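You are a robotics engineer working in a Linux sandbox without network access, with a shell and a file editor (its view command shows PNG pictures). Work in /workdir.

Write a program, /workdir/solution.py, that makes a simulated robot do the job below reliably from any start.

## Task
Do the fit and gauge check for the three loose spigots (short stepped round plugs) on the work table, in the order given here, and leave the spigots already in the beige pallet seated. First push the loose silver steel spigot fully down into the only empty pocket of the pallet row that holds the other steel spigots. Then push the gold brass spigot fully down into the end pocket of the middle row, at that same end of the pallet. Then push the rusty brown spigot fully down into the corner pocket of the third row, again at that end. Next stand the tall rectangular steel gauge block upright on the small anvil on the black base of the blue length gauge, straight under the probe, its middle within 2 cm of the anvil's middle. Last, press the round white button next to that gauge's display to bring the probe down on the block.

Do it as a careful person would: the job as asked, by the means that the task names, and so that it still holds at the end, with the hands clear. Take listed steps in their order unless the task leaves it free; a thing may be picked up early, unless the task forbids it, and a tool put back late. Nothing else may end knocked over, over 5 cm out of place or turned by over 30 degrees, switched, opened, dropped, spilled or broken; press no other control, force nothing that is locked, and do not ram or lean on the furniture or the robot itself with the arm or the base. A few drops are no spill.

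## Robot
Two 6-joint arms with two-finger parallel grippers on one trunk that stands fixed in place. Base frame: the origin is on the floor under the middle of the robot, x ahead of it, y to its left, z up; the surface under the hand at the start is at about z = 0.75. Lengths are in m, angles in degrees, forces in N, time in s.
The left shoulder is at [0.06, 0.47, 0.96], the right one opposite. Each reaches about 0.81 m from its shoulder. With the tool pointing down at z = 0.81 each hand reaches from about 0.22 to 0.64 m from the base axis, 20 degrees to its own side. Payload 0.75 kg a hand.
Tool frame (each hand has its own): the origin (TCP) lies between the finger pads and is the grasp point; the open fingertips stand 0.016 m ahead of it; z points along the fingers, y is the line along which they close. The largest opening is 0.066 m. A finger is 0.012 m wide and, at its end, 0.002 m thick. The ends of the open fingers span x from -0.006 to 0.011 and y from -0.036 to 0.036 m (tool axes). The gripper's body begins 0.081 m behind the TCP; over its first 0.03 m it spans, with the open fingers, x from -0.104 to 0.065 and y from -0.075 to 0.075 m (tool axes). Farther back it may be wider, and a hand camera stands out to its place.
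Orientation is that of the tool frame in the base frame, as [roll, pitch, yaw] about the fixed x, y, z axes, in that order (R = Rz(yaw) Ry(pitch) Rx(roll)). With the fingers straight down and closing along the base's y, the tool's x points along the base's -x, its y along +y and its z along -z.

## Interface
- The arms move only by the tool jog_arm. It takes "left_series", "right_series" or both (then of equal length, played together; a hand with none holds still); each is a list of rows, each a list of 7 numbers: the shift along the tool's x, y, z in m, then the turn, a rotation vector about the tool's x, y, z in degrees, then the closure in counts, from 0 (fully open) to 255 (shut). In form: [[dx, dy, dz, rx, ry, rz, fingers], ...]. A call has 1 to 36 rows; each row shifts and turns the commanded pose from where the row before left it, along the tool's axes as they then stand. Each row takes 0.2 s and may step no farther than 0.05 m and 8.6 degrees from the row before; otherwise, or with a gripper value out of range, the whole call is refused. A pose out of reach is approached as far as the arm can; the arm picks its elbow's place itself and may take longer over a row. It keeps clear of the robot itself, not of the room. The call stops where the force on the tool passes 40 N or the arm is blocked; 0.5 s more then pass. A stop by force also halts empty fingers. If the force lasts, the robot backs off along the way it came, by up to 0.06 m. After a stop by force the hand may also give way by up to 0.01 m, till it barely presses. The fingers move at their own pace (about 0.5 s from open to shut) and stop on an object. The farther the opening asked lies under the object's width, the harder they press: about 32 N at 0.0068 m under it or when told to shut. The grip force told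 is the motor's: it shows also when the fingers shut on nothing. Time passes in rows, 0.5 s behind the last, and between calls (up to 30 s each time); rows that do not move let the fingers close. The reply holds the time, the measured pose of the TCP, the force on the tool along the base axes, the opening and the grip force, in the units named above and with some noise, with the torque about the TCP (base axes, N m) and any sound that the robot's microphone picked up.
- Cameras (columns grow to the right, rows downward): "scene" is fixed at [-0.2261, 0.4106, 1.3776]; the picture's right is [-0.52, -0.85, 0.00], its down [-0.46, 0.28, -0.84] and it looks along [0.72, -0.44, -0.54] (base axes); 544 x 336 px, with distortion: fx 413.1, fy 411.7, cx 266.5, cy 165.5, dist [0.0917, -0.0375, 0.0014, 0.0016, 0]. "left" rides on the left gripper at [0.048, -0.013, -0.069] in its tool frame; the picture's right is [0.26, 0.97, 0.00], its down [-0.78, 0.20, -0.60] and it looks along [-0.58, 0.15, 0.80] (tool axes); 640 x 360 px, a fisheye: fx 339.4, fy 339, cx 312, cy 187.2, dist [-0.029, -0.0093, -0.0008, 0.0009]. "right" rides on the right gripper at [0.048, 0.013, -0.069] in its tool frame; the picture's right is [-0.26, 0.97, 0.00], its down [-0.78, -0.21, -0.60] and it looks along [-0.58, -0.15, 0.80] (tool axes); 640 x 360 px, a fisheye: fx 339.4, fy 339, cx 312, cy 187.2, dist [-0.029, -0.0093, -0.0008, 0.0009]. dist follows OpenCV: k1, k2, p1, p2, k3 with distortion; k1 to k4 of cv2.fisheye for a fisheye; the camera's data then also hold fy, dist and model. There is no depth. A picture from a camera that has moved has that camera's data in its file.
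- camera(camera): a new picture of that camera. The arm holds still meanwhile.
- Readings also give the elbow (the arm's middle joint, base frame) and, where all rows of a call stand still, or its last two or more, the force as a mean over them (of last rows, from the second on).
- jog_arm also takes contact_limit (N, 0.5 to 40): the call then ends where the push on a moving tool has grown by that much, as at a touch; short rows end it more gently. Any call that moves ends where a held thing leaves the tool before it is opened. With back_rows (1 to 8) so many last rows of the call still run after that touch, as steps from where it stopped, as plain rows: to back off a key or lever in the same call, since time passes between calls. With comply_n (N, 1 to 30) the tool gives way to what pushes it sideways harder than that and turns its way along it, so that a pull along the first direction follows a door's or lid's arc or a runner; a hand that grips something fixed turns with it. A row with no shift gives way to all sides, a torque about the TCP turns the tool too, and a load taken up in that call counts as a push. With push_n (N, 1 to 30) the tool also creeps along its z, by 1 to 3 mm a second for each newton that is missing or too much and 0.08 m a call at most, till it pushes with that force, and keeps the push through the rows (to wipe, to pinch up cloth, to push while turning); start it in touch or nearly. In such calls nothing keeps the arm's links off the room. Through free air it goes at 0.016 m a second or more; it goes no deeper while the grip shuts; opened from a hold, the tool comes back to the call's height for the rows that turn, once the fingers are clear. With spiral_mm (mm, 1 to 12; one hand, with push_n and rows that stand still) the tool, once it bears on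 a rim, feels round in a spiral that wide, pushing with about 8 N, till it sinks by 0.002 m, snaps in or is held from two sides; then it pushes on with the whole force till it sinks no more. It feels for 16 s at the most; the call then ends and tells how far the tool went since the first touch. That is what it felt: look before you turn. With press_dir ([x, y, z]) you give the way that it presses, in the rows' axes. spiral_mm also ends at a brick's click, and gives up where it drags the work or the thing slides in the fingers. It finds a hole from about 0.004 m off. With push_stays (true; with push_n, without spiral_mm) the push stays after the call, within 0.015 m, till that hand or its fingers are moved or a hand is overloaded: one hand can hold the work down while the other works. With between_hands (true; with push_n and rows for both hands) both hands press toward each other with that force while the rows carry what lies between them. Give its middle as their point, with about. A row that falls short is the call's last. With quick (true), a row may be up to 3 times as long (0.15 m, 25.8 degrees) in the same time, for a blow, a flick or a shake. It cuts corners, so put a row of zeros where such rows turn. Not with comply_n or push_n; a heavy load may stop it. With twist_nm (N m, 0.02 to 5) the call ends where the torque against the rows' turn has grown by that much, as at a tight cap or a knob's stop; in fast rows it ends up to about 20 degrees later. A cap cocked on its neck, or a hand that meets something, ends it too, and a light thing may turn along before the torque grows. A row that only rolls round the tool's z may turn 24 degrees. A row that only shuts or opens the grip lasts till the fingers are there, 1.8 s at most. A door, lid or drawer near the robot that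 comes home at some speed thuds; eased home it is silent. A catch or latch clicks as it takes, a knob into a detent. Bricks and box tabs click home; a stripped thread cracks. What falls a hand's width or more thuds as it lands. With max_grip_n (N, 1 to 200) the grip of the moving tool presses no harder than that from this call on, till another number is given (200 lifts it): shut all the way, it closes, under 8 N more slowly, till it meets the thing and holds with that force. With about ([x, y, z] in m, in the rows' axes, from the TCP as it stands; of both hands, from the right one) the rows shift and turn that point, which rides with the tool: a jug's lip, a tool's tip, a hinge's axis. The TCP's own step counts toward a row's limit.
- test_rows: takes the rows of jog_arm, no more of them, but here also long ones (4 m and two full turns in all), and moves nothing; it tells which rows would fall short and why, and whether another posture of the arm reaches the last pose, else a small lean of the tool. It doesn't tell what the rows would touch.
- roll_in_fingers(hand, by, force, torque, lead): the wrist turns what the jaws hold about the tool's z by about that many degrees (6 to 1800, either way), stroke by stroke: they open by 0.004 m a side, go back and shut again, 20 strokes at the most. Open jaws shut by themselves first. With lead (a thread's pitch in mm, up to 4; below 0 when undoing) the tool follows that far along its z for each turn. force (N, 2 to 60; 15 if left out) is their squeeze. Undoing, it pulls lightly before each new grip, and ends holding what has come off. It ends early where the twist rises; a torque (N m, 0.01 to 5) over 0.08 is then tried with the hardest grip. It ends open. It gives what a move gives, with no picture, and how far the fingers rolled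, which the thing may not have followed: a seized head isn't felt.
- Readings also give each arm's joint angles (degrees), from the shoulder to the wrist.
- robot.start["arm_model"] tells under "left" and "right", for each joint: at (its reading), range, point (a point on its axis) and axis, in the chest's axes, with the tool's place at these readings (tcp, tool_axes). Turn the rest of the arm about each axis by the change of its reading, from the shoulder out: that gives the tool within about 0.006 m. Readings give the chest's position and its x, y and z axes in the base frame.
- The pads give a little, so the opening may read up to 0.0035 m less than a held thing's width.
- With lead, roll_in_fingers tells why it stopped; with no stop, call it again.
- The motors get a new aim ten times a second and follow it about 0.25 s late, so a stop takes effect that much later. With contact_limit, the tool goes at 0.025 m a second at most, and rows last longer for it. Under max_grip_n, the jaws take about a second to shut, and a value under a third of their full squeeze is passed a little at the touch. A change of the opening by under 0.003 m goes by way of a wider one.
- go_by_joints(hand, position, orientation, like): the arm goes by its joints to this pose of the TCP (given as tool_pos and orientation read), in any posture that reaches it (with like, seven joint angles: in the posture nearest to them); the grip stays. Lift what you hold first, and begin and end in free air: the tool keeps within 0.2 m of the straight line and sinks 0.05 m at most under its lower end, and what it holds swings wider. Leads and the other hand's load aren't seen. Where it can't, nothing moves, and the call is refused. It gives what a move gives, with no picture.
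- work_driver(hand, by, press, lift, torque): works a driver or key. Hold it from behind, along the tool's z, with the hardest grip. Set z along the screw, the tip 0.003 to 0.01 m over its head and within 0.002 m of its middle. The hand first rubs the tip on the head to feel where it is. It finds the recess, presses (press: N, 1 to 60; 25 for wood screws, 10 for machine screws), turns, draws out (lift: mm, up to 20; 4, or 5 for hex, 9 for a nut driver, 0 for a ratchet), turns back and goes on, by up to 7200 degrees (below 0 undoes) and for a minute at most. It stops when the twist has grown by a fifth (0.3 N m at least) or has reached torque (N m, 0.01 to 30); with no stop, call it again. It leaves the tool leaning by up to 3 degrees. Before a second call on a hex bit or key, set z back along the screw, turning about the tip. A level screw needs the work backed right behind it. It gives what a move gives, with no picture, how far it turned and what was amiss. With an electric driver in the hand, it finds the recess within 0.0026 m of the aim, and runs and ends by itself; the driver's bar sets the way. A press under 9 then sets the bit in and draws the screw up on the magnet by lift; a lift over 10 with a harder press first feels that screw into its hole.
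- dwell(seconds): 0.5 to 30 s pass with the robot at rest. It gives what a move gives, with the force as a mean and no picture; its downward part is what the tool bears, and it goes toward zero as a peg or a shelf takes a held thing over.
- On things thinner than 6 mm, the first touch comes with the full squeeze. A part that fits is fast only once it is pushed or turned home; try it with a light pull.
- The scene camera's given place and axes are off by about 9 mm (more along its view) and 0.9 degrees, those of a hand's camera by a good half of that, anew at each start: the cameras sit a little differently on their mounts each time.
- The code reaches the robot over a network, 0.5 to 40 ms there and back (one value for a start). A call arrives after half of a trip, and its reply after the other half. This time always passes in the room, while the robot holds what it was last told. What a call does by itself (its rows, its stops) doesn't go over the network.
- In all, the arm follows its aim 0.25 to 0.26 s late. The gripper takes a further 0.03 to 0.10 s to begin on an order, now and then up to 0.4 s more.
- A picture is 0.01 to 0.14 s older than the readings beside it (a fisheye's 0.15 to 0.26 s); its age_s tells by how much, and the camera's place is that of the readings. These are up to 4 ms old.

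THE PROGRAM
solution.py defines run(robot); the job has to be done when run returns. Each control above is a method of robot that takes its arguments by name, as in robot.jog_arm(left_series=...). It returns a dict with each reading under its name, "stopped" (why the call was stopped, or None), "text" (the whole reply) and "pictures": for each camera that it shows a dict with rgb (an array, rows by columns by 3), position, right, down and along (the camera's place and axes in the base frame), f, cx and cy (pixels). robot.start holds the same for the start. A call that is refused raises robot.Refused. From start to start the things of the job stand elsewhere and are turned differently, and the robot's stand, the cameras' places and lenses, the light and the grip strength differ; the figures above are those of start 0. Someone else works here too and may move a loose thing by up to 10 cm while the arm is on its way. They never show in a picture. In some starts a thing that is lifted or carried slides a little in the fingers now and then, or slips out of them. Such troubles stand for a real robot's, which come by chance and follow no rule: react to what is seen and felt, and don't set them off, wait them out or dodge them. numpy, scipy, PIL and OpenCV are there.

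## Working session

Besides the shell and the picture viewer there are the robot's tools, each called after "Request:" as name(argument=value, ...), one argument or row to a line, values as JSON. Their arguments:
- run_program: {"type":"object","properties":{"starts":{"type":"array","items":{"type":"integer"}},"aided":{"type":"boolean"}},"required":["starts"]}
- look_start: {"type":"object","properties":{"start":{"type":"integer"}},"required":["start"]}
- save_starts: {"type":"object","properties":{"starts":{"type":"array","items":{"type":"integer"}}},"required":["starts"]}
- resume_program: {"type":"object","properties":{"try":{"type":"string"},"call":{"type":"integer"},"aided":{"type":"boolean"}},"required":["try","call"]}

Start 0 reads:
clock: 0.0
left_tool_pos: [0.3521, 0.3143, 1.1141]
left_orientation: [179.9, -0.4, -180.0]
left_ft_force: [0.6, -0.4, 0.8]
left_torque: [0.04, 0.06, -0.02]
left_finger_gap: 0.0661
left_gripper_force: 0.1
left_joint angles: [28.0, -4.3, 0.0, 84.7, 0.1, 100.1, 28.0]
left_elbow: [0.093, 0.4529, 1.264]
right_tool_pos: [0.2893, -0.0185, 1.0447]
right_orientation: [-179.3, -0.3, -179.9]
right_ft_force: [-0.5, -0.6, -0.9]
right_torque: [-0.02, 0.03, -0.03]
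right_finger_gap: 0.0661
right_gripper_force: 0.0
right_joint angles: [63.1, 34.0, 0.0, 42.7, 0.0, 104.0, 62.9]
right_elbow: [0.158, -0.276, 1.1749]
chest position: [0.0001, -0.0, 0.9601]
chest axes: [[1.0, -0.0002, 0.0], [0.0002, 1.0, 0.0], [0.0, 0.0, 1.0]]
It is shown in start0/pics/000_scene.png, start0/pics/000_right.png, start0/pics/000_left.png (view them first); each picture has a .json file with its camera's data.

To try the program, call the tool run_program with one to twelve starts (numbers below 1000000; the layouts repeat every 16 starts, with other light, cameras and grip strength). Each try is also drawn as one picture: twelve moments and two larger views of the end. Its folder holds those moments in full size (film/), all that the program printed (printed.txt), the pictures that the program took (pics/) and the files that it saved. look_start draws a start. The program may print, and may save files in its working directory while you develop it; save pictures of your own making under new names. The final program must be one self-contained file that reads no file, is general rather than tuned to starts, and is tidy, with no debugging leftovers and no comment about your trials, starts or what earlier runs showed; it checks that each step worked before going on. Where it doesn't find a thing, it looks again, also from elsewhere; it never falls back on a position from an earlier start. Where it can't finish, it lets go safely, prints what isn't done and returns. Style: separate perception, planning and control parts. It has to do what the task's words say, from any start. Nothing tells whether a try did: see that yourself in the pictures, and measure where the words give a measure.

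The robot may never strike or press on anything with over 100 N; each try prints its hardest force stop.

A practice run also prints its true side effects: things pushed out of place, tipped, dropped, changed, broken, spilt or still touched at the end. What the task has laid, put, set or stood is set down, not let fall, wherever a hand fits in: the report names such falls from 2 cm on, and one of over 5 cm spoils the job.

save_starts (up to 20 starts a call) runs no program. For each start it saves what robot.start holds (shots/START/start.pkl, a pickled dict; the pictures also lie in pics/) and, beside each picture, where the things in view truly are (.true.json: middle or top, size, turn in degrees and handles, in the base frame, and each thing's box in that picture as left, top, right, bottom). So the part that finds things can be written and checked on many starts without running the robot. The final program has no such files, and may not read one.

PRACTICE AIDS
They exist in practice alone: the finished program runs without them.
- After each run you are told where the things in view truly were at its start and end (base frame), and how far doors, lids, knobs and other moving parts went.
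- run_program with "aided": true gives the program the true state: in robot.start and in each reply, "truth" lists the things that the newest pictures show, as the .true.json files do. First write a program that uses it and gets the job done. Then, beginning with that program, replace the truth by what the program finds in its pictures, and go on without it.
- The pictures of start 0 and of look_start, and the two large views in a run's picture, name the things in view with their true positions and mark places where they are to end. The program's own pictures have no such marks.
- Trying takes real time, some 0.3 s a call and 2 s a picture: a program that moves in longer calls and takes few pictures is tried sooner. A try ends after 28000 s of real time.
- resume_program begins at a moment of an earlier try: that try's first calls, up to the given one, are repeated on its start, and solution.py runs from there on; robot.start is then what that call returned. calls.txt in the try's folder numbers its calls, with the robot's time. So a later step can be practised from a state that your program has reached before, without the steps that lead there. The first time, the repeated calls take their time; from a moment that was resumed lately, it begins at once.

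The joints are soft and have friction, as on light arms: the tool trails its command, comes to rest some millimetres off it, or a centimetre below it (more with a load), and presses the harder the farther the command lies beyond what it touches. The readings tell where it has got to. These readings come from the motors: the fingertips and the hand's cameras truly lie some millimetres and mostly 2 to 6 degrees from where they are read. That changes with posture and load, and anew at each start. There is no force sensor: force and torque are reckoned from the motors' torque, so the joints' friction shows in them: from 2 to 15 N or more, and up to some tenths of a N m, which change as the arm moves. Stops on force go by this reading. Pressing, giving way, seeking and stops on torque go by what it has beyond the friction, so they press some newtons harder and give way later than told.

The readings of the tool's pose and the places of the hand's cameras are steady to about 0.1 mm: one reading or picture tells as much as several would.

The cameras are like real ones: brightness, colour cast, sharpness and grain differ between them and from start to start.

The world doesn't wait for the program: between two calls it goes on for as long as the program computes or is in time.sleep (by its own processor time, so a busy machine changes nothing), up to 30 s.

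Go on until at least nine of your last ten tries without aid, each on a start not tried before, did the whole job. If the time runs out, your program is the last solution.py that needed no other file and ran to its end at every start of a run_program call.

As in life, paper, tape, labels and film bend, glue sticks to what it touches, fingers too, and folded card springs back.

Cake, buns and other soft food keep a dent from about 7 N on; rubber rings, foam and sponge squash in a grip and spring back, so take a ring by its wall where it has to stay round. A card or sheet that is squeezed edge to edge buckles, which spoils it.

```bash
cd /workdir; ls -laR . | head -50; cat start0/pics/*.json; nproc; free -g; python3 -c "import cv2, numpy, scipy; print(cv2.__version__, numpy.__version__, scipy.__version__)"; pip list 2>/dev/null
```

```text
.:
total 16
drwxr-xr-x  4 agent agent 4096 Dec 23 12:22 .
drwxr-xr-x 22 root  root  4096 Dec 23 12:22 ..
drwxr-xr-x  2 agent agent 4096 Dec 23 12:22 pics
drwxr-xr-x  3 agent agent 4096 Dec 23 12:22 start0

./pics:
total 8
drwxr-xr-x 2 agent agent 4096 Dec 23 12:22 .
drwxr-xr-x 4 agent agent 4096 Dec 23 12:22 ..

./start0:
total 12
drwxr-xr-x 3 agent agent 4096 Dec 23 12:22 .
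drwxr-xr-x 4 agent agent 4096 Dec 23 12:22 ..
drwxr-xr-x 2 agent agent 4096 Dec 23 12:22 pics

./start0/pics:
total 924
drwxr-xr-x 2 agent agent   4096 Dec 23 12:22 .
drwxr-xr-x 3 agent agent   4096 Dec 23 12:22 ..
-rw-r--r-- 1 agent agent    274 Jan  1  1970 000_left.json
-rw-r--r-- 1 agent agent 294169 Jan  1  1970 000_left.png
-rw-r--r-- 1 agent agent    277 Jan  1  1970 000_right.json
-rw-r--r-- 1 agent agent 308784 Jan  1  1970 000_right.png
-rw-r--r-- 1 agent agent    277 Jan  1  1970 000_scene.json
-rw-r--r-- 1 agent agent 316911 Jan  1  1970 000_scene.png
{"position": [0.3056, 0.3014, 1.1841], "right": [-0.2555, 0.9668, 0.0032], "down": [0.781, 0.2045, 0.5901], "along": [0.5698, 0.1532, -0.8073], "f": 339.4, "cx": 312.0, "cy": 187.2, "fy": 339.0, "dist": [-0.029, -0.0093, -0.0008, 0.0009], "model": "fisheye", "age_s": 0.196}{"position": [0.242, -0.0039, 1.1132], "right": [0.2536, 0.9672, -0.0138], "down": [0.7796, -0.1959, 0.5948], "along": [0.5726, -0.1615, -0.8038], "f": 339.4, "cx": 312.0, "cy": 187.2, "fy": 339.0, "dist": [-0.029, -0.0093, -0.0008, 0.0009], "model": "fisheye", "age_s": 0.209}{"position": [-0.2261, 0.4106, 1.3776], "right": [-0.5246, -0.8513, 0.0], "down": [-0.4583, 0.2824, -0.8427], "along": [0.7174, -0.4421, -0.5384], "f": 413.1, "cx": 266.5, "cy": 165.5, "fy": 411.7, "dist": [0.0917, -0.0375, 0.0014, 0.0016, 0], "model": "radial", "age_s": 0.04}2
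               total        used        free      shared  buff/cache   available
Mem:               3           0           3           0           0           3
Swap:              0           0           0
4.12.0 2.3.5 1.16.1
```

View /workdir/start0/pics/000_scene.png

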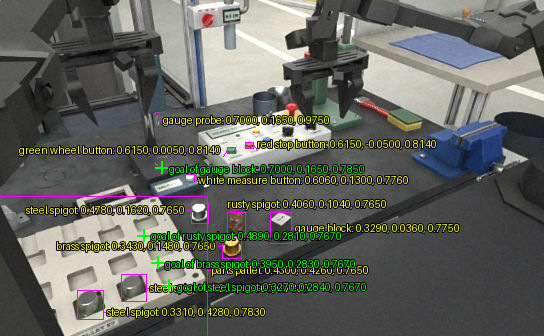

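View /workdir/start0/pics/000_right.png

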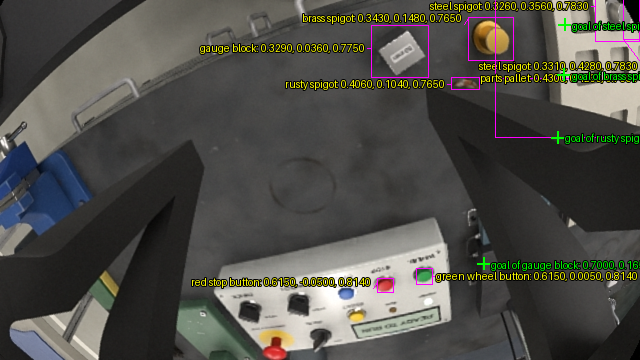

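View /workdir/start0/pics/000_left.png

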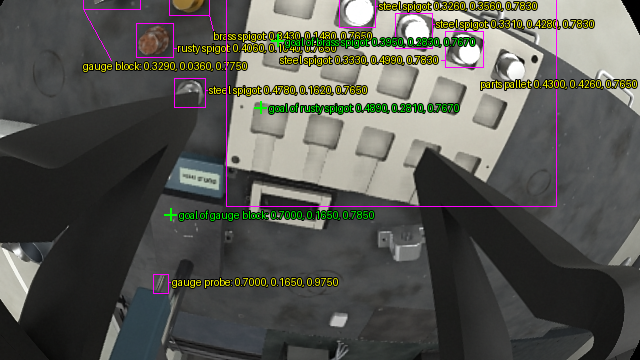

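Request:
save_starts(
  starts=[0,1,2,3,4,5,6,7,8,9,10,11,12,13,14,15],
)

```text
shots/0: start.pkl, pics/000_scene.true.json, pics/000_right.true.json, pics/000_left.true.json
shots/1: start.pkl, pics/000_scene.true.json, pics/000_right.true.json, pics/000_left.true.json
shots/2: start.pkl, pics/000_scene.true.json, pics/000_right.true.json, pics/000_left.true.json
shots/3: start.pkl, pics/000_scene.true.json, pics/000_right.true.json, pics/000_left.true.json
shots/4: start.pkl, pics/000_scene.true.json, pics/000_right.true.json, pics/000_left.true.json
shots/5: start.pkl, pics/000_scene.true.json, pics/000_right.true.json, pics/000_left.true.json
shots/6: start.pkl, pics/000_scene.true.json, pics/000_right.true.json, pics/000_left.true.json
shots/7: start.pkl, pics/000_scene.true.json, pics/000_right.true.json, pics/000_left.true.json
shots/8: start.pkl, pics/000_scene.true.json, pics/000_right.true.json, pics/000_left.true.json
shots/9: start.pkl, pics/000_scene.true.json, pics/000_right.true.json, pics/000_left.true.json
shots/10: start.pkl, pics/000_scene.true.json, pics/000_right.true.json, pics/000_left.true.json
shots/11: start.pkl, pics/000_scene.true.json, pics/000_right.true.json, pics/000_left.true.json
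shots/12: start.pkl, pics/000_scene.true.json, pics/000_right.true.json, pics/000_left.true.json
shots/13: start.pkl, pics/000_scene.true.json, pics/000_right.true.json, pics/000_left.true.json
shots/14: start.pkl, pics/000_scene.true.json, pics/000_right.true.json, pics/000_left.true.json
shots/15: start.pkl, pics/000_scene.true.json, pics/000_right.true.json, pics/000_left.true.json
```

```bash
cd /workdir; ls shots/0 shots/0/pics; python3 -c "
import json
for c in ['scene','right','left']:
    print(c); 
    d=json.load(open(f'shots/0/pics/000_{c}.true.json'))
    print(json.dumps(d)[:6000])
"
python3 -c "
import pickle
d=pickle.load(open('shots/0/start.pkl','rb'))
for k,v in d.items():
    if k=='pictures':
        for c,p in v.items(): print(c,{a:(b.shape if hasattr(b,'shape') else b) for a,b in p.items()})
    else: print(k,repr(v))
"
```

```text
shots/0:
pics
start.pkl

shots/0/pics:
000_left.json
000_left.png
000_left.true.json
000_right.json
000_right.png
000_right.true.json
000_scene.json
000_scene.png
000_scene.true.json
scene
{"time_s": 0.0, "things": [{"name": "steel spigot", "centre": [0.478, 0.162, 0.765], "size": [0.04, 0.04, 0.03], "yaw": 145.0, "tilt": 0, "foot_top_z": [0.75, 0.78], "box": [191, 203, 208, 223]}, {"name": "fifth front pallet pocket", "top": [0.327, 0.284, 0.767], "size": [0.046, 0.046], "yaw": -91.0}, {"name": "brass spigot", "centre": [0.343, 0.148, 0.765], "size": [0.04, 0.04, 0.03], "yaw": -75.0, "tilt": 0, "foot_top_z": [0.75, 0.78], "box": [222, 236, 241, 258]}, {"name": "fifth middle pallet pocket", "top": [0.395, 0.283, 0.767], "size": [0.046, 0.046], "yaw": -91.0}, {"name": "rusty spigot", "centre": [0.406, 0.104, 0.765], "size": [0.04, 0.04, 0.03], "yaw": -72.0, "tilt": 0, "foot_top_z": [0.75, 0.78], "box": [227, 212, 245, 233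]}, {"name": "fifth back pallet pocket", "top": [0.489, 0.281, 0.767], "size": [0.046, 0.046], "yaw": -91.0}, {"name": "gauge block", "centre": [0.329, 0.036, 0.775], "size": [0.035, 0.03, 0.05], "yaw": -71.0, "tilt": 0, "foot_top_z": [0.75, 0.8], "box": [270, 212, 291, 243]}, {"name": "gauge anvil", "top": [0.7, 0.165, 0.785], "size": [0.032, 0.032], "yaw": -90.0}, {"name": "white measure button", "centre": [0.606, 0.13, 0.776], "handles": [[0.606, 0.13, 0.781]], "moves": "slides", "axis": [0.0, 0.0, -1.0], "now": -0.0, "shut_open": [0.0, 0.004], "box": [185, 174, 194, 181]}, {"name": "steel spigot", "centre": [0.326, 0.356, 0.783], "size": [0.04, 0.04, 0.03], "yaw": -89.0, "tilt": 0, "foot_top_z": [0.768, 0.798], "box": [121, 274, 146, 301]}, {"name": "steel spigot", "centre": [0.331, 0.428, 0.783], "size": [0.04, 0.04, 0.03], "yaw": -91.0, "tilt": 0, "foot_top_z": [0.768, 0.798], "box": [77, 290, 103, 319]}, {"name": "parts pallet", "centre": [0.43, 0.426, 0.765], "size": [0.39, 0.29, 0.03], "yaw": -91.0, "tilt": 0, "foot_top_z": [0.75, 0.78], "box": [-23, 196, 207, 342]}, {"name": "steel spigot", "centre": [0.333, 0.499, 0.783], "size": [0.04, 0.04, 0.03], "yaw": -91.0, "tilt": 0, "foot_top_z": [0.768, 0.798]}, {"name": "red stop button", "centre": [0.615, -0.05, 0.814], "handles": [[0.615, -0.05, 0.819]], "moves": "slides", "axis": [0.0, 0.0, -1.0], "now": -0.0, "shut_open": [0.0, 0.004], "box": [245, 142, 253, 148]}, {"name": "green wheel button", "centre": [0.615, 0.005, 0.814], "handles": [[0.615, 0.005, 0.819]], "moves": "slides", "axis": [0.0, 0.0, -1.0], "now": -0.0, "shut_open": [0.0, 0.004], "box": [227, 147, 235, 153]}, {"name": "gauge probe", "centre": [0.7, 0.165, 0.975], "moves": "slides", "axis": [0.0, 0.0, -1.0], "now": 0.0, "shut_open": [0.0, 0.11], "box":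 [155, 112, 159, 125]}]}
right
{"time_s": 0.0, "things": [{"name": "steel spigot", "centre": [0.478, 0.162, 0.765], "size": [0.04, 0.04, 0.03], "yaw": 145.0, "tilt": 0, "foot_top_z": [0.75, 0.78]}, {"name": "fifth front pallet pocket", "top": [0.327, 0.284, 0.767], "size": [0.046, 0.046], "yaw": -91.0}, {"name": "brass spigot", "centre": [0.343, 0.148, 0.765], "size": [0.04, 0.04, 0.03], "yaw": -75.0, "tilt": 0, "foot_top_z": [0.75, 0.78], "box": [468, 17, 513, 60]}, {"name": "fifth middle pallet pocket", "top": [0.395, 0.283, 0.767], "size": [0.046, 0.046], "yaw": -91.0}, {"name": "rusty spigot", "centre": [0.406, 0.104, 0.765], "size": [0.04, 0.04, 0.03], "yaw": -72.0, "tilt": 0, "foot_top_z": [0.75, 0.78], "box": [451, 77, 479, 89]}, {"name": "fifth back pallet pocket", "top": [0.489, 0.281, 0.767], "size": [0.046, 0.046], "yaw": -91.0}, {"name": "gauge block", "centre": [0.329, 0.036, 0.775], "size": [0.035, 0.03, 0.05], "yaw": -71.0, "tilt": 0, "foot_top_z": [0.75, 0.8], "box": [371, 25, 428, 77]}, {"name": "gauge anvil", "top": [0.7, 0.165, 0.785], "size": [0.032, 0.032], "yaw": -90.0}, {"name": "white measure button", "centre": [0.606, 0.13, 0.776], "handles": [[0.606, 0.13, 0.781]], "moves": "slides", "axis": [0.0, 0.0, -1.0], "now": -0.0, "shut_open": [0.0, 0.004]}, {"name": "steel spigot", "centre": [0.326, 0.356, 0.783], "size": [0.04, 0.04, 0.03], "yaw": -89.0, "tilt": 0, "foot_top_z": [0.768, 0.798], "box": [595, -13, 639, 41]}, {"name": "steel spigot", "centre": [0.331, 0.428, 0.783], "size": [0.04, 0.04, 0.03], "yaw": -91.0, "tilt": 0, "foot_top_z": [0.768, 0.798], "box": [623, -10, 655, 39]}, {"name": "parts pallet", "centre": [0.43, 0.426, 0.765], "size": [0.39, 0.29, 0.03], "yaw": -91.0, "tilt": 0, "foot_top_z": [0.75, 0.78], "box": [495, -89, 675, 137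]}, {"name": "steel spigot", "centre": [0.333, 0.499, 0.783], "size": [0.04, 0.04, 0.03], "yaw": -91.0, "tilt": 0, "foot_top_z": [0.768, 0.798]}, {"name": "red stop button", "centre": [0.615, -0.05, 0.814], "handles": [[0.615, -0.05, 0.819]], "moves": "slides", "axis": [0.0, 0.0, -1.0], "now": -0.0, "shut_open": [0.0, 0.004], "box": [377, 278, 393, 292]}, {"name": "green wheel button", "centre": [0.615, 0.005, 0.814], "handles": [[0.615, 0.005, 0.819]], "moves": "slides", "axis": [0.0, 0.0, -1.0], "now": -0.0, "shut_open": [0.0, 0.004], "box": [416, 268, 432, 284]}, {"name": "gauge probe", "centre": [0.7, 0.165, 0.975], "moves": "slides", "axis": [0.0, 0.0, -1.0], "now": 0.0, "shut_open": [0.0, 0.11]}]}
left
{"time_s": 0.0, "things": [{"name": "steel spigot", "centre": [0.478, 0.162, 0.765], "size": [0.04, 0.04, 0.03], "yaw": 145.0, "tilt": 0, "foot_top_z": [0.75, 0.78], "box": [174, 78, 205, 107]}, {"name": "fifth front pallet pocket", "top": [0.327, 0.284, 0.767], "size": [0.046, 0.046], "yaw": -91.0}, {"name": "brass spigot", "centre": [0.343, 0.148, 0.765], "size": [0.04, 0.04, 0.03], "yaw": -75.0, "tilt": 0, "foot_top_z": [0.75, 0.78], "box": [169, -20, 209, 15]}, {"name": "fifth middle pallet pocket", "top": [0.395, 0.283, 0.767], "size": [0.046, 0.046], "yaw": -91.0}, {"name": "rusty spigot", "centre": [0.406, 0.104, 0.765], "size": [0.04, 0.04, 0.03], "yaw": -72.0, "tilt": 0, "foot_top_z": [0.75, 0.78], "box": [136, 23, 173, 57]}, {"name": "fifth back pallet pocket", "top": [0.489, 0.281, 0.767], "size": [0.046, 0.046], "yaw": -91.0}, {"name": "gauge block", "centre": [0.329, 0.036, 0.775], "size": [0.035, 0.03, 0.05], "yaw": -71.0, "tilt": 0, "foot_top_z": [0.75, 0.8], "box": [83, -34, 140, 9]}, {"name": "gauge anvil", "top": [0.7, 0.165, 0.785], "size": [0.032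, 0.032], "yaw": -90.0}, {"name": "white measure button", "centre": [0.606, 0.13, 0.776], "handles": [[0.606, 0.13, 0.781]], "moves": "slides", "axis": [0.0, 0.0, -1.0], "now": -0.0, "shut_open": [0.0, 0.004]}, {"name": "steel spigot", "centre": [0.326, 0.356, 0.783], "size": [0.04, 0.04, 0.03], "yaw": -89.0, "tilt": 0, "foot_top_z": [0.768, 0.798], "box": [339, -6, 375, 27]}, {"name": "steel spigot", "centre": [0.331, 0.428, 0.783], "size": [0.04, 0.04, 0.03], "yaw": -91.0, "tilt": 0, "foot_top_z": [0.768, 0.798], "box": [395, 13, 432, 48]}, {"name": "parts pallet", "centre": [0.43, 0.426, 0.765], "size": [0.39, 0.29, 0.03], "yaw": -91.0, "tilt": 0, "foot_top_z": [0.75, 0.78], "box": [226, -42, 556, 206]}, {"name": "steel spigot", "centre": [0.333, 0.499, 0.783], "size": [0.04, 0.04, 0.03], "yaw": -91.0, "tilt": 0, "foot_top_z": [0.768, 0.798], "box": [445, 31, 483, 67]}, {"name": "red stop button", "centre": [0.615, -0.05, 0.814], "handles": [[0.615, -0.05, 0.819]], "moves": "slides", "axis": [0.0, 0.0, -1.0], "now": -0.0, "shut_open": [0.0, 0.004]}, {"name": "green wheel button", "centre": [0.615, 0.005, 0.814], "handles": [[0.615, 0.005, 0.819]], "moves": "slides", "axis": [0.0, 0.0, -1.0], "now": -0.0, "shut_open": [0.0, 0.004]}, {"name": "gauge probe", "centre": [0.7, 0.165, 0.975], "moves": "slides", "axis": [0.0, 0.0, -1.0], "now": 0.0, "shut_open": [0.0, 0.11], "box": [153, 274, 168, 293]}]}
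stopped None
text 'clock: 0.0\nleft_tool_pos: [0.3521, 0.3143, 1.1141]\nleft_orientation: [179.9, -0.4, -180.0]\nleft_ft_force: [0.6, -0.4, 0.8]\nleft_torque: [0.04, 0.06, -0.02]\nleft_finger_gap: 0.0661\nleft_gripper_force: 0.1\nleft_joint angles: [28.0, -4.3, 0.0, 84.7, 0.1, 100.1, 28.0]\nleft_elbow: [0.093, 0.4529, 1.264]\nright_tool_pos: [0.2893, -0.0185, 1.0447]\nright_orientation: [-179.3, -0.3, -179.9]\nright_ft_force: [-0.5, -0.6, -0.9]\nright_torque: [-0.02, 0.03, -0.03]\nright_finger_gap: 0.0661\nright_gripper_force: 0.0\nright_joint angles: [63.1, 34.0, 0.0, 42.7, 0.0, 104.0, 62.9]\nright_elbow: [0.158, -0.276, 1.1749]\nchest position: [0.0001, -0.0, 0.9601]\nchest axes: [[1.0, -0.0002, 0.0], [0.0002, 1.0, 0.0], [0.0, 0.0, 1.0]]'
clock 0.0
left_tool_pos [0.3521, 0.3143, 1.1141]
left_orientation [179.9, -0.4, -180.0]
left_ft_force [0.6, -0.4, 0.8]
left_torque [0.04, 0.06, -0.02]
left_finger_gap 0.0661
left_gripper_force 0.1
left_joint angles [28.0, -4.3, 0.0, 84.7, 0.1, 100.1, 28.0]
left_elbow [0.093, 0.4529, 1.264]
right_tool_pos [0.2893, -0.0185, 1.0447]
right_orientation [-179.3, -0.3, -179.9]
right_ft_force [-0.5, -0.6, -0.9]
right_torque [-0.02, 0.03, -0.03]
right_finger_gap 0.0661
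right_gripper_force 0.0
right_joint angles [63.1, 34.0, 0.0, 42.7, 0.0, 104.0, 62.9]
right_elbow [0.158, -0.276, 1.1749]
chest position [0.0001, -0.0, 0.9601]
chest axes [[1.0, -0.0002, 0.0], [0.0002, 1.0, 0.0], [0.0, 0.0, 1.0]]
scene {'position': (3,), 'right': (3,), 'down': (3,), 'along': (3,), 'f': 413.1, 'cx': 266.5, 'cy': 165.5, 'fy': 411.7, 'dist': (5,), 'model': 'radial', 'age_s': 0.04, 'rgb': (336, 544, 3)}
right {'position': (3,), 'right': (3,), 'down': (3,), 'along': (3,), 'f': 339.4, 'cx': 312.0, 'cy': 187.2, 'fy': 339.0, 'dist': (4,), 'model': 'fisheye', 'age_s': 0.209, 'rgb': (360, 640, 3)}
left {'position': (3,), 'right': (3,), 'down': (3,), 'along': (3,), 'f': 339.4, 'cx': 312.0, 'cy': 187.2, 'fy': 339.0, 'dist': (4,), 'model': 'fisheye', 'age_s': 0.196, 'rgb': (360, 640, 3)}
arm_model {'left': {'at': [28.01, -4.32, 0.0, 84.7, 0.13, 100.1, 27.97], 'range': [[-175.0, 175.0], [-104.0, 70.0], [0.0, 0.0], [2.0, 178.0], [-175.0, 175.0], [-105.0, 126.0], [-175.0, 175.0]], 'point': [[0.06, 0.47, -0.048], [0.06, 0.47, 0.0], [0.06, 0.47, 0.0], [0.0925, 0.4527, 0.3036], [0.2666, 0.3601, 0.337], [0.3536, 0.3138, 0.3537], [0.3527, 0.314, 0.249]], 'axis': [[0.0, 0.0, -1.0], [0.4697, 0.8828, 0.0], [0.0, 0.0, 0.0], [0.4697, 0.8828, 0.0], [-0.8704, 0.4631, -0.167], [0.47, 0.8827, -0.0022], [0.0086, -0.0021, 1.0]], 'slides': [False, False, False, False, False, False, False], 'tcp': [0.352, 0.3142, 0.154], 'tool_axes': [[-1.0, 0.0003, 0.0078], [0.0004, 1.0, 0.0021], [-0.0078, 0.0021, -1.0]]}, 'right': {'at': [63.09, 34.0, 0.0, 42.71, -0.01, 104.02, 62.9], 'range': [[-175.0, 175.0], [-104.0, 70.0], [0.0, 0.0], [2.0, 178.0], [-175.0, 175.0], [-105.0, 126.0], [-175.0, 175.0]], 'point': [[0.06, -0.47, -0.0481], [0.06, -0.47, 0.0], [0.06, -0.47, 0.0], [0.1583, -0.2764, 0.2154],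 [0.2463, -0.1028, 0.2614], [0.2904, -0.016, 0.2844], [0.2898, -0.0172, 0.1796]], 'axis': [[0.0, 0.0, 1.0], [-0.8918, 0.4525, 0.0], [0.0, 0.0, 0.0], [-0.8918, 0.4525, 0.0], [0.4404, 0.8679, 0.2298], [-0.8917, 0.4525, -0.0001], [-0.0057, -0.0114, -0.9999]], 'slides': [False, False, False, False, False, False, False], 'tcp': [0.2893, -0.0183, 0.0846], 'tool_axes': [[-1.0, -0.0026, 0.0049], [-0.0027, 0.9999, -0.0114], [-0.0049, -0.0114, -0.9999]]}}
```

```bash
cd /workdir; cat > tools_show.py <<'E'
import json,pickle,numpy as np
for s in range(16):
    d=pickle.load(open(f'shots/{s}/start.pkl','rb'))
    print('---',s,d['left_tool_pos'],d['left_orientation'],d['right_tool_pos'],d['right_orientation'],d['chest position'], d['pictures']['scene']['position'])
    seen={}
    for c in ['scene','right','left']:
        for t in json.load(open(f'shots/{s}/pics/000_{c}.true.json'))['things']:
            p=t.get('centre',t.get('top'))
            seen[(t['name'],tuple(p))]=t
    for (n,p),t in seen.items():
        if 'red' in n or 'green' in n: continue
        print('   ',n,p,t.get('yaw'),t.get('size'))
E
python3 tools_show.py
```

```text
--- 0 [0.3521, 0.3143, 1.1141] [179.9, -0.4, -180.0] [0.2893, -0.0185, 1.0447] [-179.3, -0.3, -179.9] [0.0001, -0.0, 0.9601] [-0.2261  0.4106  1.3776]
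    steel spigot (0.478, 0.162, 0.765) 145.0 [0.04, 0.04, 0.03]
    fifth front pallet pocket (0.327, 0.284, 0.767) -91.0 [0.046, 0.046]
    brass spigot (0.343, 0.148, 0.765) -75.0 [0.04, 0.04, 0.03]
    fifth middle pallet pocket (0.395, 0.283, 0.767) -91.0 [0.046, 0.046]
    rusty spigot (0.406, 0.104, 0.765) -72.0 [0.04, 0.04, 0.03]
    fifth back pallet pocket (0.489, 0.281, 0.767) -91.0 [0.046, 0.046]
    gauge block (0.329, 0.036, 0.775) -71.0 [0.035, 0.03, 0.05]
    gauge anvil (0.7, 0.165, 0.785) -90.0 [0.032, 0.032]
    white measure button (0.606, 0.13, 0.776) None None
    steel spigot (0.326, 0.356, 0.783) -89.0 [0.04, 0.04, 0.03]
    steel spigot (0.331, 0.428, 0.783) -91.0 [0.04, 0.04, 0.03]
    parts pallet (0.43, 0.426, 0.765) -91.0 [0.39, 0.29, 0.03]
    steel spigot (0.333, 0.499, 0.783) -91.0 [0.04, 0.04, 0.03]
    gauge probe (0.7, 0.165, 0.975) None None
--- 1 [0.3535, 0.0207, 1.003] [179.2, -0.5, -180.0] [0.352, -0.3029, 1.0845] [-179.7, -0.5, -179.9] [-0.0002, 0.0001, 0.96] [1.1469 0.2062 1.7471]
    steel spigot (0.41, -0.165, 0.765) 154.0 [0.04, 0.04, 0.03]
    fifth front pallet pocket (0.285, -0.005, 0.767) -90.0 [0.046, 0.046]
    brass spigot (0.27, -0.147, 0.765) -161.0 [0.04, 0.04, 0.03]
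    fifth middle pallet pocket (0.353, -0.005, 0.767) -90.0 [0.046, 0.046]
    rusty spigot (0.342, -0.22, 0.765) -98.0 [0.04, 0.04, 0.03]
    fifth back pallet pocket (0.447, -0.005, 0.767) -90.0 [0.046, 0.046]
    gauge block (0.482, -0.256, 0.775) -163.0 [0.035, 0.03, 0.05]
    gauge anvil (0.65, -0.285, 0.785) -90.0 [0.032, 0.032]
    white measure button (0.556, -0.32, 0.776) None None
    steel spigot (0.285, 0.067, 0.783) -90.0 [0.04, 0.04, 0.03]
    steel spigot (0.285, 0.139, 0.783) -90.0 [0.04, 0.04, 0.03]
    parts pallet (0.385, 0.139, 0.765) -90.0 [0.39, 0.29, 0.03]
    steel spigot (0.285, 0.211, 0.783) -90.0 [0.04, 0.04, 0.03]
    gauge probe (0.65, -0.285, 0.975) None None
    steel spigot (0.285, 0.283, 0.783) -90.0 [0.04, 0.04, 0.03]
--- 2 [0.288, 0.0359, 1.0444] [179.2, -0.4, 180.0] [0.3445, -0.3375, 1.1226] [-179.8, -0.4, -179.9] [0.0001, -0.0001, 0.96] [ 0.6419 -0.7825  1.4146]
    steel spigot (0.394, -0.167, 0.765) -29.0 [0.04, 0.04, 0.03]
    fifth front pallet pocket (0.335, 0.011, 0.767) -90.0 [0.046, 0.046]
    brass spigot (0.301, -0.179, 0.765) -46.0 [0.04, 0.04, 0.03]
    fifth middle pallet pocket (0.403, 0.011, 0.767) -90.0 [0.046, 0.046]
    rusty spigot (0.31, -0.273, 0.765) 32.0 [0.04, 0.04, 0.03]
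    fifth back pallet pocket (0.497, 0.011, 0.767) -90.0 [0.046, 0.046]
    gauge block (0.481, -0.164, 0.775) -112.0 [0.035, 0.03, 0.05]
    gauge anvil (0.7, -0.235, 0.785) -90.0 [0.032, 0.032]
    white measure button (0.606, -0.27, 0.776) None None
    steel spigot (0.335, 0.083, 0.783) -90.0 [0.04, 0.04, 0.03]
    steel spigot (0.335, 0.155, 0.783) -90.0 [0.04, 0.04, 0.03]
    steel spigot (0.335, 0.227, 0.783) -90.0 [0.04, 0.04, 0.03]
    parts pallet (0.435, 0.155, 0.765) -90.0 [0.39, 0.29, 0.03]
    steel spigot (0.335, 0.299, 0.783) -90.0 [0.04, 0.04, 0.03]
    gauge probe (0.7, -0.235, 0.975) None None
--- 3 [0.3964, 0.4705, 1.0435] [180.0, -0.5, -179.9] [0.3054, -0.4415, 1.0487] [-179.8, -0.4, -180.0] [0.0001, -0.0, 0.96] [1.0936 0.2694 1.4314]
    steel spigot (0.358, -0.215, 0.765) 106.0 [0.04, 0.04, 0.03]
    fifth front pallet pocket (0.285, -0.116, 0.767) -90.0 [0.046, 0.046]
    brass spigot (0.253, -0.295, 0.765) 121.0 [0.04, 0.04, 0.03]
    fifth middle pallet pocket (0.353, -0.116, 0.767) -90.0 [0.046, 0.046]
    rusty spigot (0.329, -0.354, 0.765) 152.0 [0.04, 0.04, 0.03]
    fifth back pallet pocket (0.447, -0.116, 0.767) -90.0 [0.046, 0.046]
    gauge block (0.389, -0.336, 0.775) -1.0 [0.035, 0.03, 0.05]
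    gauge anvil (0.65, -0.285, 0.785) -90.0 [0.032, 0.032]
    white measure button (0.556, -0.32, 0.776) None None
    blue cycle button (0.565, -0.555, 0.814) None None
    gauge probe (0.65, -0.285, 0.975) None None
    hatch switch (0.565, -0.625, 0.822) None None
    yellow reset button (0.624, -0.555, 0.814) None None
    steel spigot (0.285, 0.172, 0.783) -90.0 [0.04, 0.04, 0.03]
--- 4 [0.2879, -0.0346, 0.9791] [177.1, -1.3, 180.0] [0.3364, -0.3569, 1.0815] [-179.8, -0.4, 180.0] [-0.0, -0.0001, 0.9599] [0.6692 0.4037 1.4265]
    steel spigot (0.351, -0.204, 0.765) 165.0 [0.04, 0.04, 0.03]
    fifth front pallet pocket (0.285, -0.024, 0.767) -90.0 [0.046, 0.046]
    brass spigot (0.295, -0.119, 0.765) 26.0 [0.04, 0.04, 0.03]
    fifth middle pallet pocket (0.353, -0.024, 0.767) -90.0 [0.046, 0.046]
    rusty spigot (0.277, -0.245, 0.765) -119.0 [0.04, 0.04, 0.03]
    fifth back pallet pocket (0.447, -0.024, 0.767) -90.0 [0.046, 0.046]
    gauge block (0.306, -0.325, 0.775) -152.0 [0.035, 0.03, 0.05]
    gauge anvil (0.65, -0.285, 0.785) -90.0 [0.032, 0.032]
    white measure button (0.556, -0.32, 0.776) None None
    steel spigot (0.285, 0.048, 0.783) -90.0 [0.04, 0.04, 0.03]
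    steel spigot (0.285, 0.12, 0.783) -90.0 [0.04, 0.04, 0.03]
    parts pallet (0.385, 0.12, 0.765) -90.0 [0.39, 0.29, 0.03]
    steel spigot (0.285, 0.192, 0.783) -90.0 [0.04, 0.04, 0.03]
    gauge probe (0.65, -0.285, 0.975) None None
    steel spigot (0.285, 0.264, 0.783) -90.0 [0.04, 0.04, 0.03]
--- 5 [0.3963, 0.4699, 1.0367] [-180.0, -0.5, -179.9] [0.3784, -0.4061, 1.0744] [-179.9, -0.5, -179.9] [-0.0, 0.0002, 0.9598] [0.7724 0.5653 1.5965]
    steel spigot (0.442, -0.316, 0.765) 64.0 [0.04, 0.04, 0.03]
    fifth front pallet pocket (0.277, -0.166, 0.767) -91.0 [0.046, 0.046]
    brass spigot (0.321, -0.319, 0.765) 70.0 [0.04, 0.04, 0.03]
    fifth middle pallet pocket (0.345, -0.167, 0.767) -91.0 [0.046, 0.046]
    rusty spigot (0.29, -0.434, 0.765) -176.0 [0.04, 0.04, 0.03]
    fifth back pallet pocket (0.439, -0.169, 0.767) -91.0 [0.046, 0.046]
    gauge block (0.47, -0.392, 0.775) 153.0 [0.035, 0.03, 0.05]
    gauge anvil (0.65, -0.285, 0.785) -90.0 [0.032, 0.032]
    white measure button (0.556, -0.32, 0.776) None None
    gauge probe (0.65, -0.285, 0.975) None None
    blue cycle button (0.565, -0.555, 0.814) None None
    hatch switch (0.565, -0.625, 0.822) None None
    yellow reset button (0.624, -0.555, 0.814) None None
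    first table drawer (0.37, 0.516, 0.63) None None
--- 6 [0.2852, 0.0556, 1.0434] [179.3, -0.3, 179.9] [0.3514, -0.2269, 1.0478] [-179.5, -0.4, -179.8] [-0.0, 0.0001, 0.96] [0.7002 0.5224 1.4099]
    steel spigot (0.477, -0.063, 0.765) -87.0 [0.04, 0.04, 0.03]
    fifth front pallet pocket (0.335, 0.071, 0.767) -90.0 [0.046, 0.046]
    brass spigot (0.387, -0.093, 0.765) 9.0 [0.04, 0.04, 0.03]
    fifth middle pallet pocket (0.403, 0.071, 0.767) -90.0 [0.046, 0.046]
    rusty spigot (0.318, -0.126, 0.765) -173.0 [0.04, 0.04, 0.03]
    fifth back pallet pocket (0.497, 0.071, 0.767) -90.0 [0.046, 0.046]
    gauge block (0.445, -0.249, 0.775) -116.0 [0.035, 0.03, 0.05]
    gauge anvil (0.7, -0.185, 0.785) -90.0 [0.032, 0.032]
    white measure button (0.606, -0.22, 0.776) None None
    steel spigot (0.335, 0.143, 0.783) -90.0 [0.04, 0.04, 0.03]
    steel spigot (0.335, 0.215, 0.783) -90.0 [0.04, 0.04, 0.03]
    steel spigot (0.335, 0.287, 0.783) -90.0 [0.04, 0.04, 0.03]
    parts pallet (0.435, 0.215, 0.765) -90.0 [0.39, 0.29, 0.03]
    gauge probe (0.7, -0.185, 0.975) None None
--- 7 [0.2898, -0.0004, 1.0035] [179.3, -0.4, 179.8] [0.3571, -0.4165, 1.0621] [-179.9, -0.5, -179.9] [0.0001, -0.0001, 0.96] [0.7426 0.2788 1.4806]
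    steel spigot (0.383, -0.138, 0.765) 65.0 [0.04, 0.04, 0.03]
    fifth front pallet pocket (0.285, -0.011, 0.767) -90.0 [0.046, 0.046]
    brass spigot (0.306, -0.112, 0.765) -91.0 [0.04, 0.04, 0.03]
    fifth middle pallet pocket (0.353, -0.011, 0.767) -90.0 [0.046, 0.046]
    rusty spigot (0.257, -0.185, 0.765) 60.0 [0.04, 0.04, 0.03]
    fifth back pallet pocket (0.447, -0.011, 0.767) -90.0 [0.046, 0.046]
    gauge block (0.296, -0.319, 0.775) -128.0 [0.035, 0.03, 0.05]
    gauge anvil (0.65, -0.285, 0.785) -90.0 [0.032, 0.032]
    white measure button (0.556, -0.32, 0.776) None None
    steel spigot (0.285, 0.061, 0.783) -90.0 [0.04, 0.04, 0.03]
    steel spigot (0.285, 0.133, 0.783) -90.0 [0.04, 0.04, 0.03]
    parts pallet (0.385, 0.133, 0.765) -90.0 [0.39, 0.29, 0.03]
    steel spigot (0.285, 0.205, 0.783) -90.0 [0.04, 0.04, 0.03]
    gauge probe (0.65, -0.285, 0.975) None None
--- 8 [0.3468, 0.0698, 1.0034] [179.4, -0.6, 179.9] [0.3316, -0.2544, 1.0552] [-179.8, -0.5, 179.9] [0.0, -0.0001, 0.9601] [0.9682 0.1419 1.4756]
    steel spigot (0.418, -0.129, 0.765) -130.0 [0.04, 0.04, 0.03]
    fifth front pallet pocket (0.332, -0.01, 0.767) -90.0 [0.046, 0.046]
    brass spigot (0.333, -0.099, 0.765) -83.0 [0.04, 0.04, 0.03]
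    fifth middle pallet pocket (0.4, -0.011, 0.767) -90.0 [0.046, 0.046]
    rusty spigot (0.328, -0.206, 0.765) 161.0 [0.04, 0.04, 0.03]
    fifth back pallet pocket (0.494, -0.012, 0.767) -90.0 [0.046, 0.046]
    gauge block (0.449, -0.206, 0.775) -37.0 [0.035, 0.03, 0.05]
    gauge anvil (0.7, -0.135, 0.785) -90.0 [0.032, 0.032]
    white measure button (0.606, -0.17, 0.776) None None
    steel spigot (0.333, 0.061, 0.783) -90.0 [0.04, 0.04, 0.03]
    steel spigot (0.334, 0.133, 0.783) -90.0 [0.04, 0.04, 0.03]
    steel spigot (0.334, 0.205, 0.783) -90.0 [0.04, 0.04, 0.03]
    parts pallet (0.433, 0.133, 0.765) -90.0 [0.39, 0.29, 0.03]
    steel spigot (0.335, 0.276, 0.783) -90.0 [0.04, 0.04, 0.03]
--- 9 [0.3646, 0.395, 1.1043] [179.9, -0.4, 180.0] [0.2892, 0.0069, 1.0032] [-179.2, -0.4, -179.9] [0.0002, 0.0001, 0.96] [0.8617 0.7477 1.9031]
    steel spigot (0.44, 0.299, 0.765) 3.0 [0.04, 0.04, 0.03]
    fifth front pallet pocket (0.335, 0.43, 0.767) -90.0 [0.046, 0.046]
    brass spigot (0.369, 0.271, 0.765) 146.0 [0.04, 0.04, 0.03]
    fifth middle pallet pocket (0.403, 0.43, 0.767) -90.0 [0.046, 0.046]
    rusty spigot (0.336, 0.131, 0.765) -90.0 [0.04, 0.04, 0.03]
    fifth back pallet pocket (0.497, 0.43, 0.767) -90.0 [0.046, 0.046]
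    gauge block (0.517, 0.143, 0.775) -20.0 [0.035, 0.03, 0.05]
    gauge anvil (0.7, 0.265, 0.785) -90.0 [0.032, 0.032]
    white measure button (0.606, 0.23, 0.776) None None
    steel spigot (0.335, 0.502, 0.783) -90.0 [0.04, 0.04, 0.03]
    steel spigot (0.335, 0.574, 0.783) -90.0 [0.04, 0.04, 0.03]
    blue cycle button (0.615, -0.005, 0.814) None None
    hatch switch (0.615, -0.075, 0.822) None None
    gauge probe (0.7, 0.265, 0.975) None None
--- 10 [0.2894, -0.01, 1.0031] [179.2, -0.5, 179.9] [0.3619, -0.3977, 1.0898] [-179.8, -0.4, -180.0] [0.0, 0.0001, 0.9601] [ 0.7628 -0.5276  1.571 ]
    steel spigot (0.37, -0.259, 0.765) -48.0 [0.04, 0.04, 0.03]
    fifth front pallet pocket (0.285, -0.114, 0.767) -90.0 [0.046, 0.046]
    brass spigot (0.276, -0.275, 0.765) 179.0 [0.04, 0.04, 0.03]
    fifth middle pallet pocket (0.353, -0.114, 0.767) -90.0 [0.046, 0.046]
    rusty spigot (0.283, -0.382, 0.765) 45.0 [0.04, 0.04, 0.03]
    fifth back pallet pocket (0.447, -0.114, 0.767) -90.0 [0.046, 0.046]
    gauge block (0.46, -0.249, 0.775) -16.0 [0.035, 0.03, 0.05]
    gauge anvil (0.65, -0.285, 0.785) -90.0 [0.032, 0.032]
    white measure button (0.556, -0.32, 0.776) None None
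    steel spigot (0.285, -0.042, 0.783) -90.0 [0.04, 0.04, 0.03]
    steel spigot (0.285, 0.03, 0.783) -90.0 [0.04, 0.04, 0.03]
    steel spigot (0.285, 0.102, 0.783) -90.0 [0.04, 0.04, 0.03]
    parts pallet (0.385, 0.03, 0.765) -90.0 [0.39, 0.29, 0.03]
    steel spigot (0.285, 0.174, 0.783) -90.0 [0.04, 0.04, 0.03]
    gauge probe (0.65, -0.285, 0.975) None None
--- 11 [0.3306, 0.3286, 1.1222] [179.8, -0.4, 179.9] [0.289, 0.021, 1.003] [-179.2, -0.4, -179.9] [0.0002, -0.0001, 0.96] [ 0.8425 -0.2858  1.4816]
    steel spigot (0.464, 0.14, 0.765) -110.0 [0.04, 0.04, 0.03]
    fifth front pallet pocket (0.335, 0.323, 0.767) -90.0 [0.046, 0.046]
    brass spigot (0.302, 0.172, 0.765) 11.0 [0.04, 0.04, 0.03]
    fifth middle pallet pocket (0.403, 0.323, 0.767) -90.0 [0.046, 0.046]
    rusty spigot (0.312, 0.046, 0.765) 8.0 [0.04, 0.04, 0.03]
    fifth back pallet pocket (0.497, 0.323, 0.767) -90.0 [0.046, 0.046]
    gauge block (0.4, 0.178, 0.775) -153.0 [0.035, 0.03, 0.05]
    gauge anvil (0.7, 0.165, 0.785) -90.0 [0.032, 0.032]
    white measure button (0.606, 0.13, 0.776) None None
    steel spigot (0.335, 0.395, 0.783) -90.0 [0.04, 0.04, 0.03]
    steel spigot (0.335, 0.467, 0.783) -90.0 [0.04, 0.04, 0.03]
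    third table drawer (0.42, 0.026, 0.63) None None
    parts pallet (0.435, 0.467, 0.765) -90.0 [0.39, 0.29, 0.03]
    steel spigot (0.335, 0.539, 0.783) -90.0 [0.04, 0.04, 0.03]
--- 12 [0.396, 0.4704, 1.0368] [-180.0, -0.5, 179.9] [0.329, -0.4486, 1.1227] [179.9, -0.4, -179.9] [-0.0001, -0.0, 0.9599] [-0.3348 -0.2565  1.4984]
    steel spigot (0.403, -0.332, 0.765) 105.0 [0.04, 0.04, 0.03]
    fifth front pallet pocket (0.276, -0.167, 0.767) -91.0 [0.046, 0.046]
    brass spigot (0.297, -0.266, 0.765) -180.0 [0.04, 0.04, 0.03]
    fifth middle pallet pocket (0.344, -0.168, 0.767) -91.0 [0.046, 0.046]
    rusty spigot (0.287, -0.353, 0.765) 75.0 [0.04, 0.04, 0.03]
    fifth back pallet pocket (0.438, -0.17, 0.767) -91.0 [0.046, 0.046]
    gauge block (0.481, -0.368, 0.775) 31.0 [0.035, 0.03, 0.05]
    gauge anvil (0.65, -0.285, 0.785) -90.0 [0.032, 0.032]
    white measure button (0.556, -0.32, 0.776) None None
    gauge probe (0.65, -0.285, 0.975) None None
    blue cycle button (0.565, -0.555, 0.814) None None
    first table drawer (0.37, 0.516, 0.63) None None
    hatch switch (0.565, -0.625, 0.822) None None
    yellow reset button (0.624, -0.555, 0.814) None None
--- 13 [0.2889, 0.0313, 1.038] [179.2, -0.3, -180.0] [0.3988, -0.4326, 1.0702] [-179.9, -0.5, 180.0] [0.0, -0.0, 0.9599] [ 0.98   -0.6563  1.8711]
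    steel spigot (0.411, -0.141, 0.765) 18.0 [0.04, 0.04, 0.03]
    fifth front pallet pocket (0.335, 0.014, 0.767) -90.0 [0.046, 0.046]
    brass spigot (0.34, -0.087, 0.765) 163.0 [0.04, 0.04, 0.03]
    fifth middle pallet pocket (0.403, 0.014, 0.767) -90.0 [0.046, 0.046]
    rusty spigot (0.386, -0.279, 0.765) 7.0 [0.04, 0.04, 0.03]
    fifth back pallet pocket (0.497, 0.014, 0.767) -90.0 [0.046, 0.046]
    gauge block (0.441, -0.342, 0.775) 162.0 [0.035, 0.03, 0.05]
    gauge anvil (0.7, -0.335, 0.785) -90.0 [0.032, 0.032]
    white measure button (0.606, -0.37, 0.776) None None
    steel spigot (0.335, 0.086, 0.783) -90.0 [0.04, 0.04, 0.03]
    steel spigot (0.335, 0.158, 0.783) -90.0 [0.04, 0.04, 0.03]
    steel spigot (0.335, 0.23, 0.783) -90.0 [0.04, 0.04, 0.03]
    gauge probe (0.7, -0.335, 0.975) None None
    parts pallet (0.435, 0.158, 0.765) -90.0 [0.39, 0.29, 0.03]
--- 14 [0.396, 0.4697, 1.0402] [-180.0, -0.5, -179.9] [0.3207, -0.4079, 1.0454] [-179.8, -0.5, -179.9] [0.0001, -0.0001, 0.96] [1.1392 0.0081 1.6033]
    steel spigot (0.395, -0.271, 0.765) 1.0 [0.04, 0.04, 0.03]
    fifth front pallet pocket (0.424, -0.05, 0.767) -135.0 [0.046, 0.046]
    brass spigot (0.326, -0.134, 0.765) 94.0 [0.04, 0.04, 0.03]
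    fifth middle pallet pocket (0.472, -0.098, 0.767) -135.0 [0.046, 0.046]
    rusty spigot (0.303, -0.215, 0.765) -95.0 [0.04, 0.04, 0.03]
    fifth back pallet pocket (0.538, -0.165, 0.767) -135.0 [0.046, 0.046]
    gauge block (0.31, -0.308, 0.775) 95.0 [0.035, 0.03, 0.05]
    gauge anvil (0.435, -0.555, 0.785) -135.0 [0.032, 0.032]
    white measure button (0.344, -0.513, 0.776) None None
    gauge probe (0.435, -0.555, 0.975) None None
    blue cycle button (0.184, -0.686, 0.814) None None
    yellow reset button (0.226, -0.728, 0.814) None None
    hatch switch (0.134, -0.735, 0.822) None None
--- 15 [0.2826, 0.0667, 1.074] [179.4, -0.3, 179.8] [0.3096, -0.1721, 1.1155] [-179.5, -0.5, -179.9] [0.0002, -0.0002, 0.9599] [1.0666 0.1511 1.4073]
    steel spigot (0.442, -0.06, 0.765) -166.0 [0.04, 0.04, 0.03]
    fifth front pallet pocket (0.335, 0.1, 0.767) -90.0 [0.046, 0.046]
    brass spigot (0.391, 0.011, 0.765) 3.0 [0.04, 0.04, 0.03]
    fifth middle pallet pocket (0.403, 0.1, 0.767) -90.0 [0.046, 0.046]
    rusty spigot (0.402, -0.153, 0.765) -176.0 [0.04, 0.04, 0.03]
    fifth back pallet pocket (0.497, 0.1, 0.767) -90.0 [0.046, 0.046]
    gauge block (0.466, -0.169, 0.775) -13.0 [0.035, 0.03, 0.05]
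    gauge anvil (0.7, -0.185, 0.785) -90.0 [0.032, 0.032]
    white measure button (0.606, -0.22, 0.776) None None
    steel spigot (0.335, 0.172, 0.783) -90.0 [0.04, 0.04, 0.03]
    steel spigot (0.335, 0.244, 0.783) -90.0 [0.04, 0.04, 0.03]
    parts pallet (0.435, 0.244, 0.765) -90.0 [0.39, 0.29, 0.03]
    steel spigot (0.335, 0.316, 0.783) -90.0 [0.04, 0.04, 0.03]
    gauge probe (0.7, -0.185, 0.975) None None
    steel spigot (0.335, 0.388, 0.783) -90.0 [0.04, 0.04, 0.03]
```

```bash
cd /workdir; mkdir -p v; python3 -c "
import cv2,numpy as np,pickle
for c in ['scene','left','right']:
  for k in range(2):
    ims=[pickle.load(open(f'shots/{s}/start.pkl','rb'))['pictures'][c]['rgb'][:,:,::-1].copy() for s in range(8*k,8*k+8)]
    for i,im in enumerate(ims): cv2.putText(im,str(8*k+i),(5,25),0,0.8,(0,0,255),2)
    ims.append(np.zeros_like(ims[0]))
    cv2.imwrite(f'v/{c}{k}.png',np.vstack([np.hstack(ims[i*3:i*3+3]) for i in range(3)]))
"
```

```text
(no output)
```

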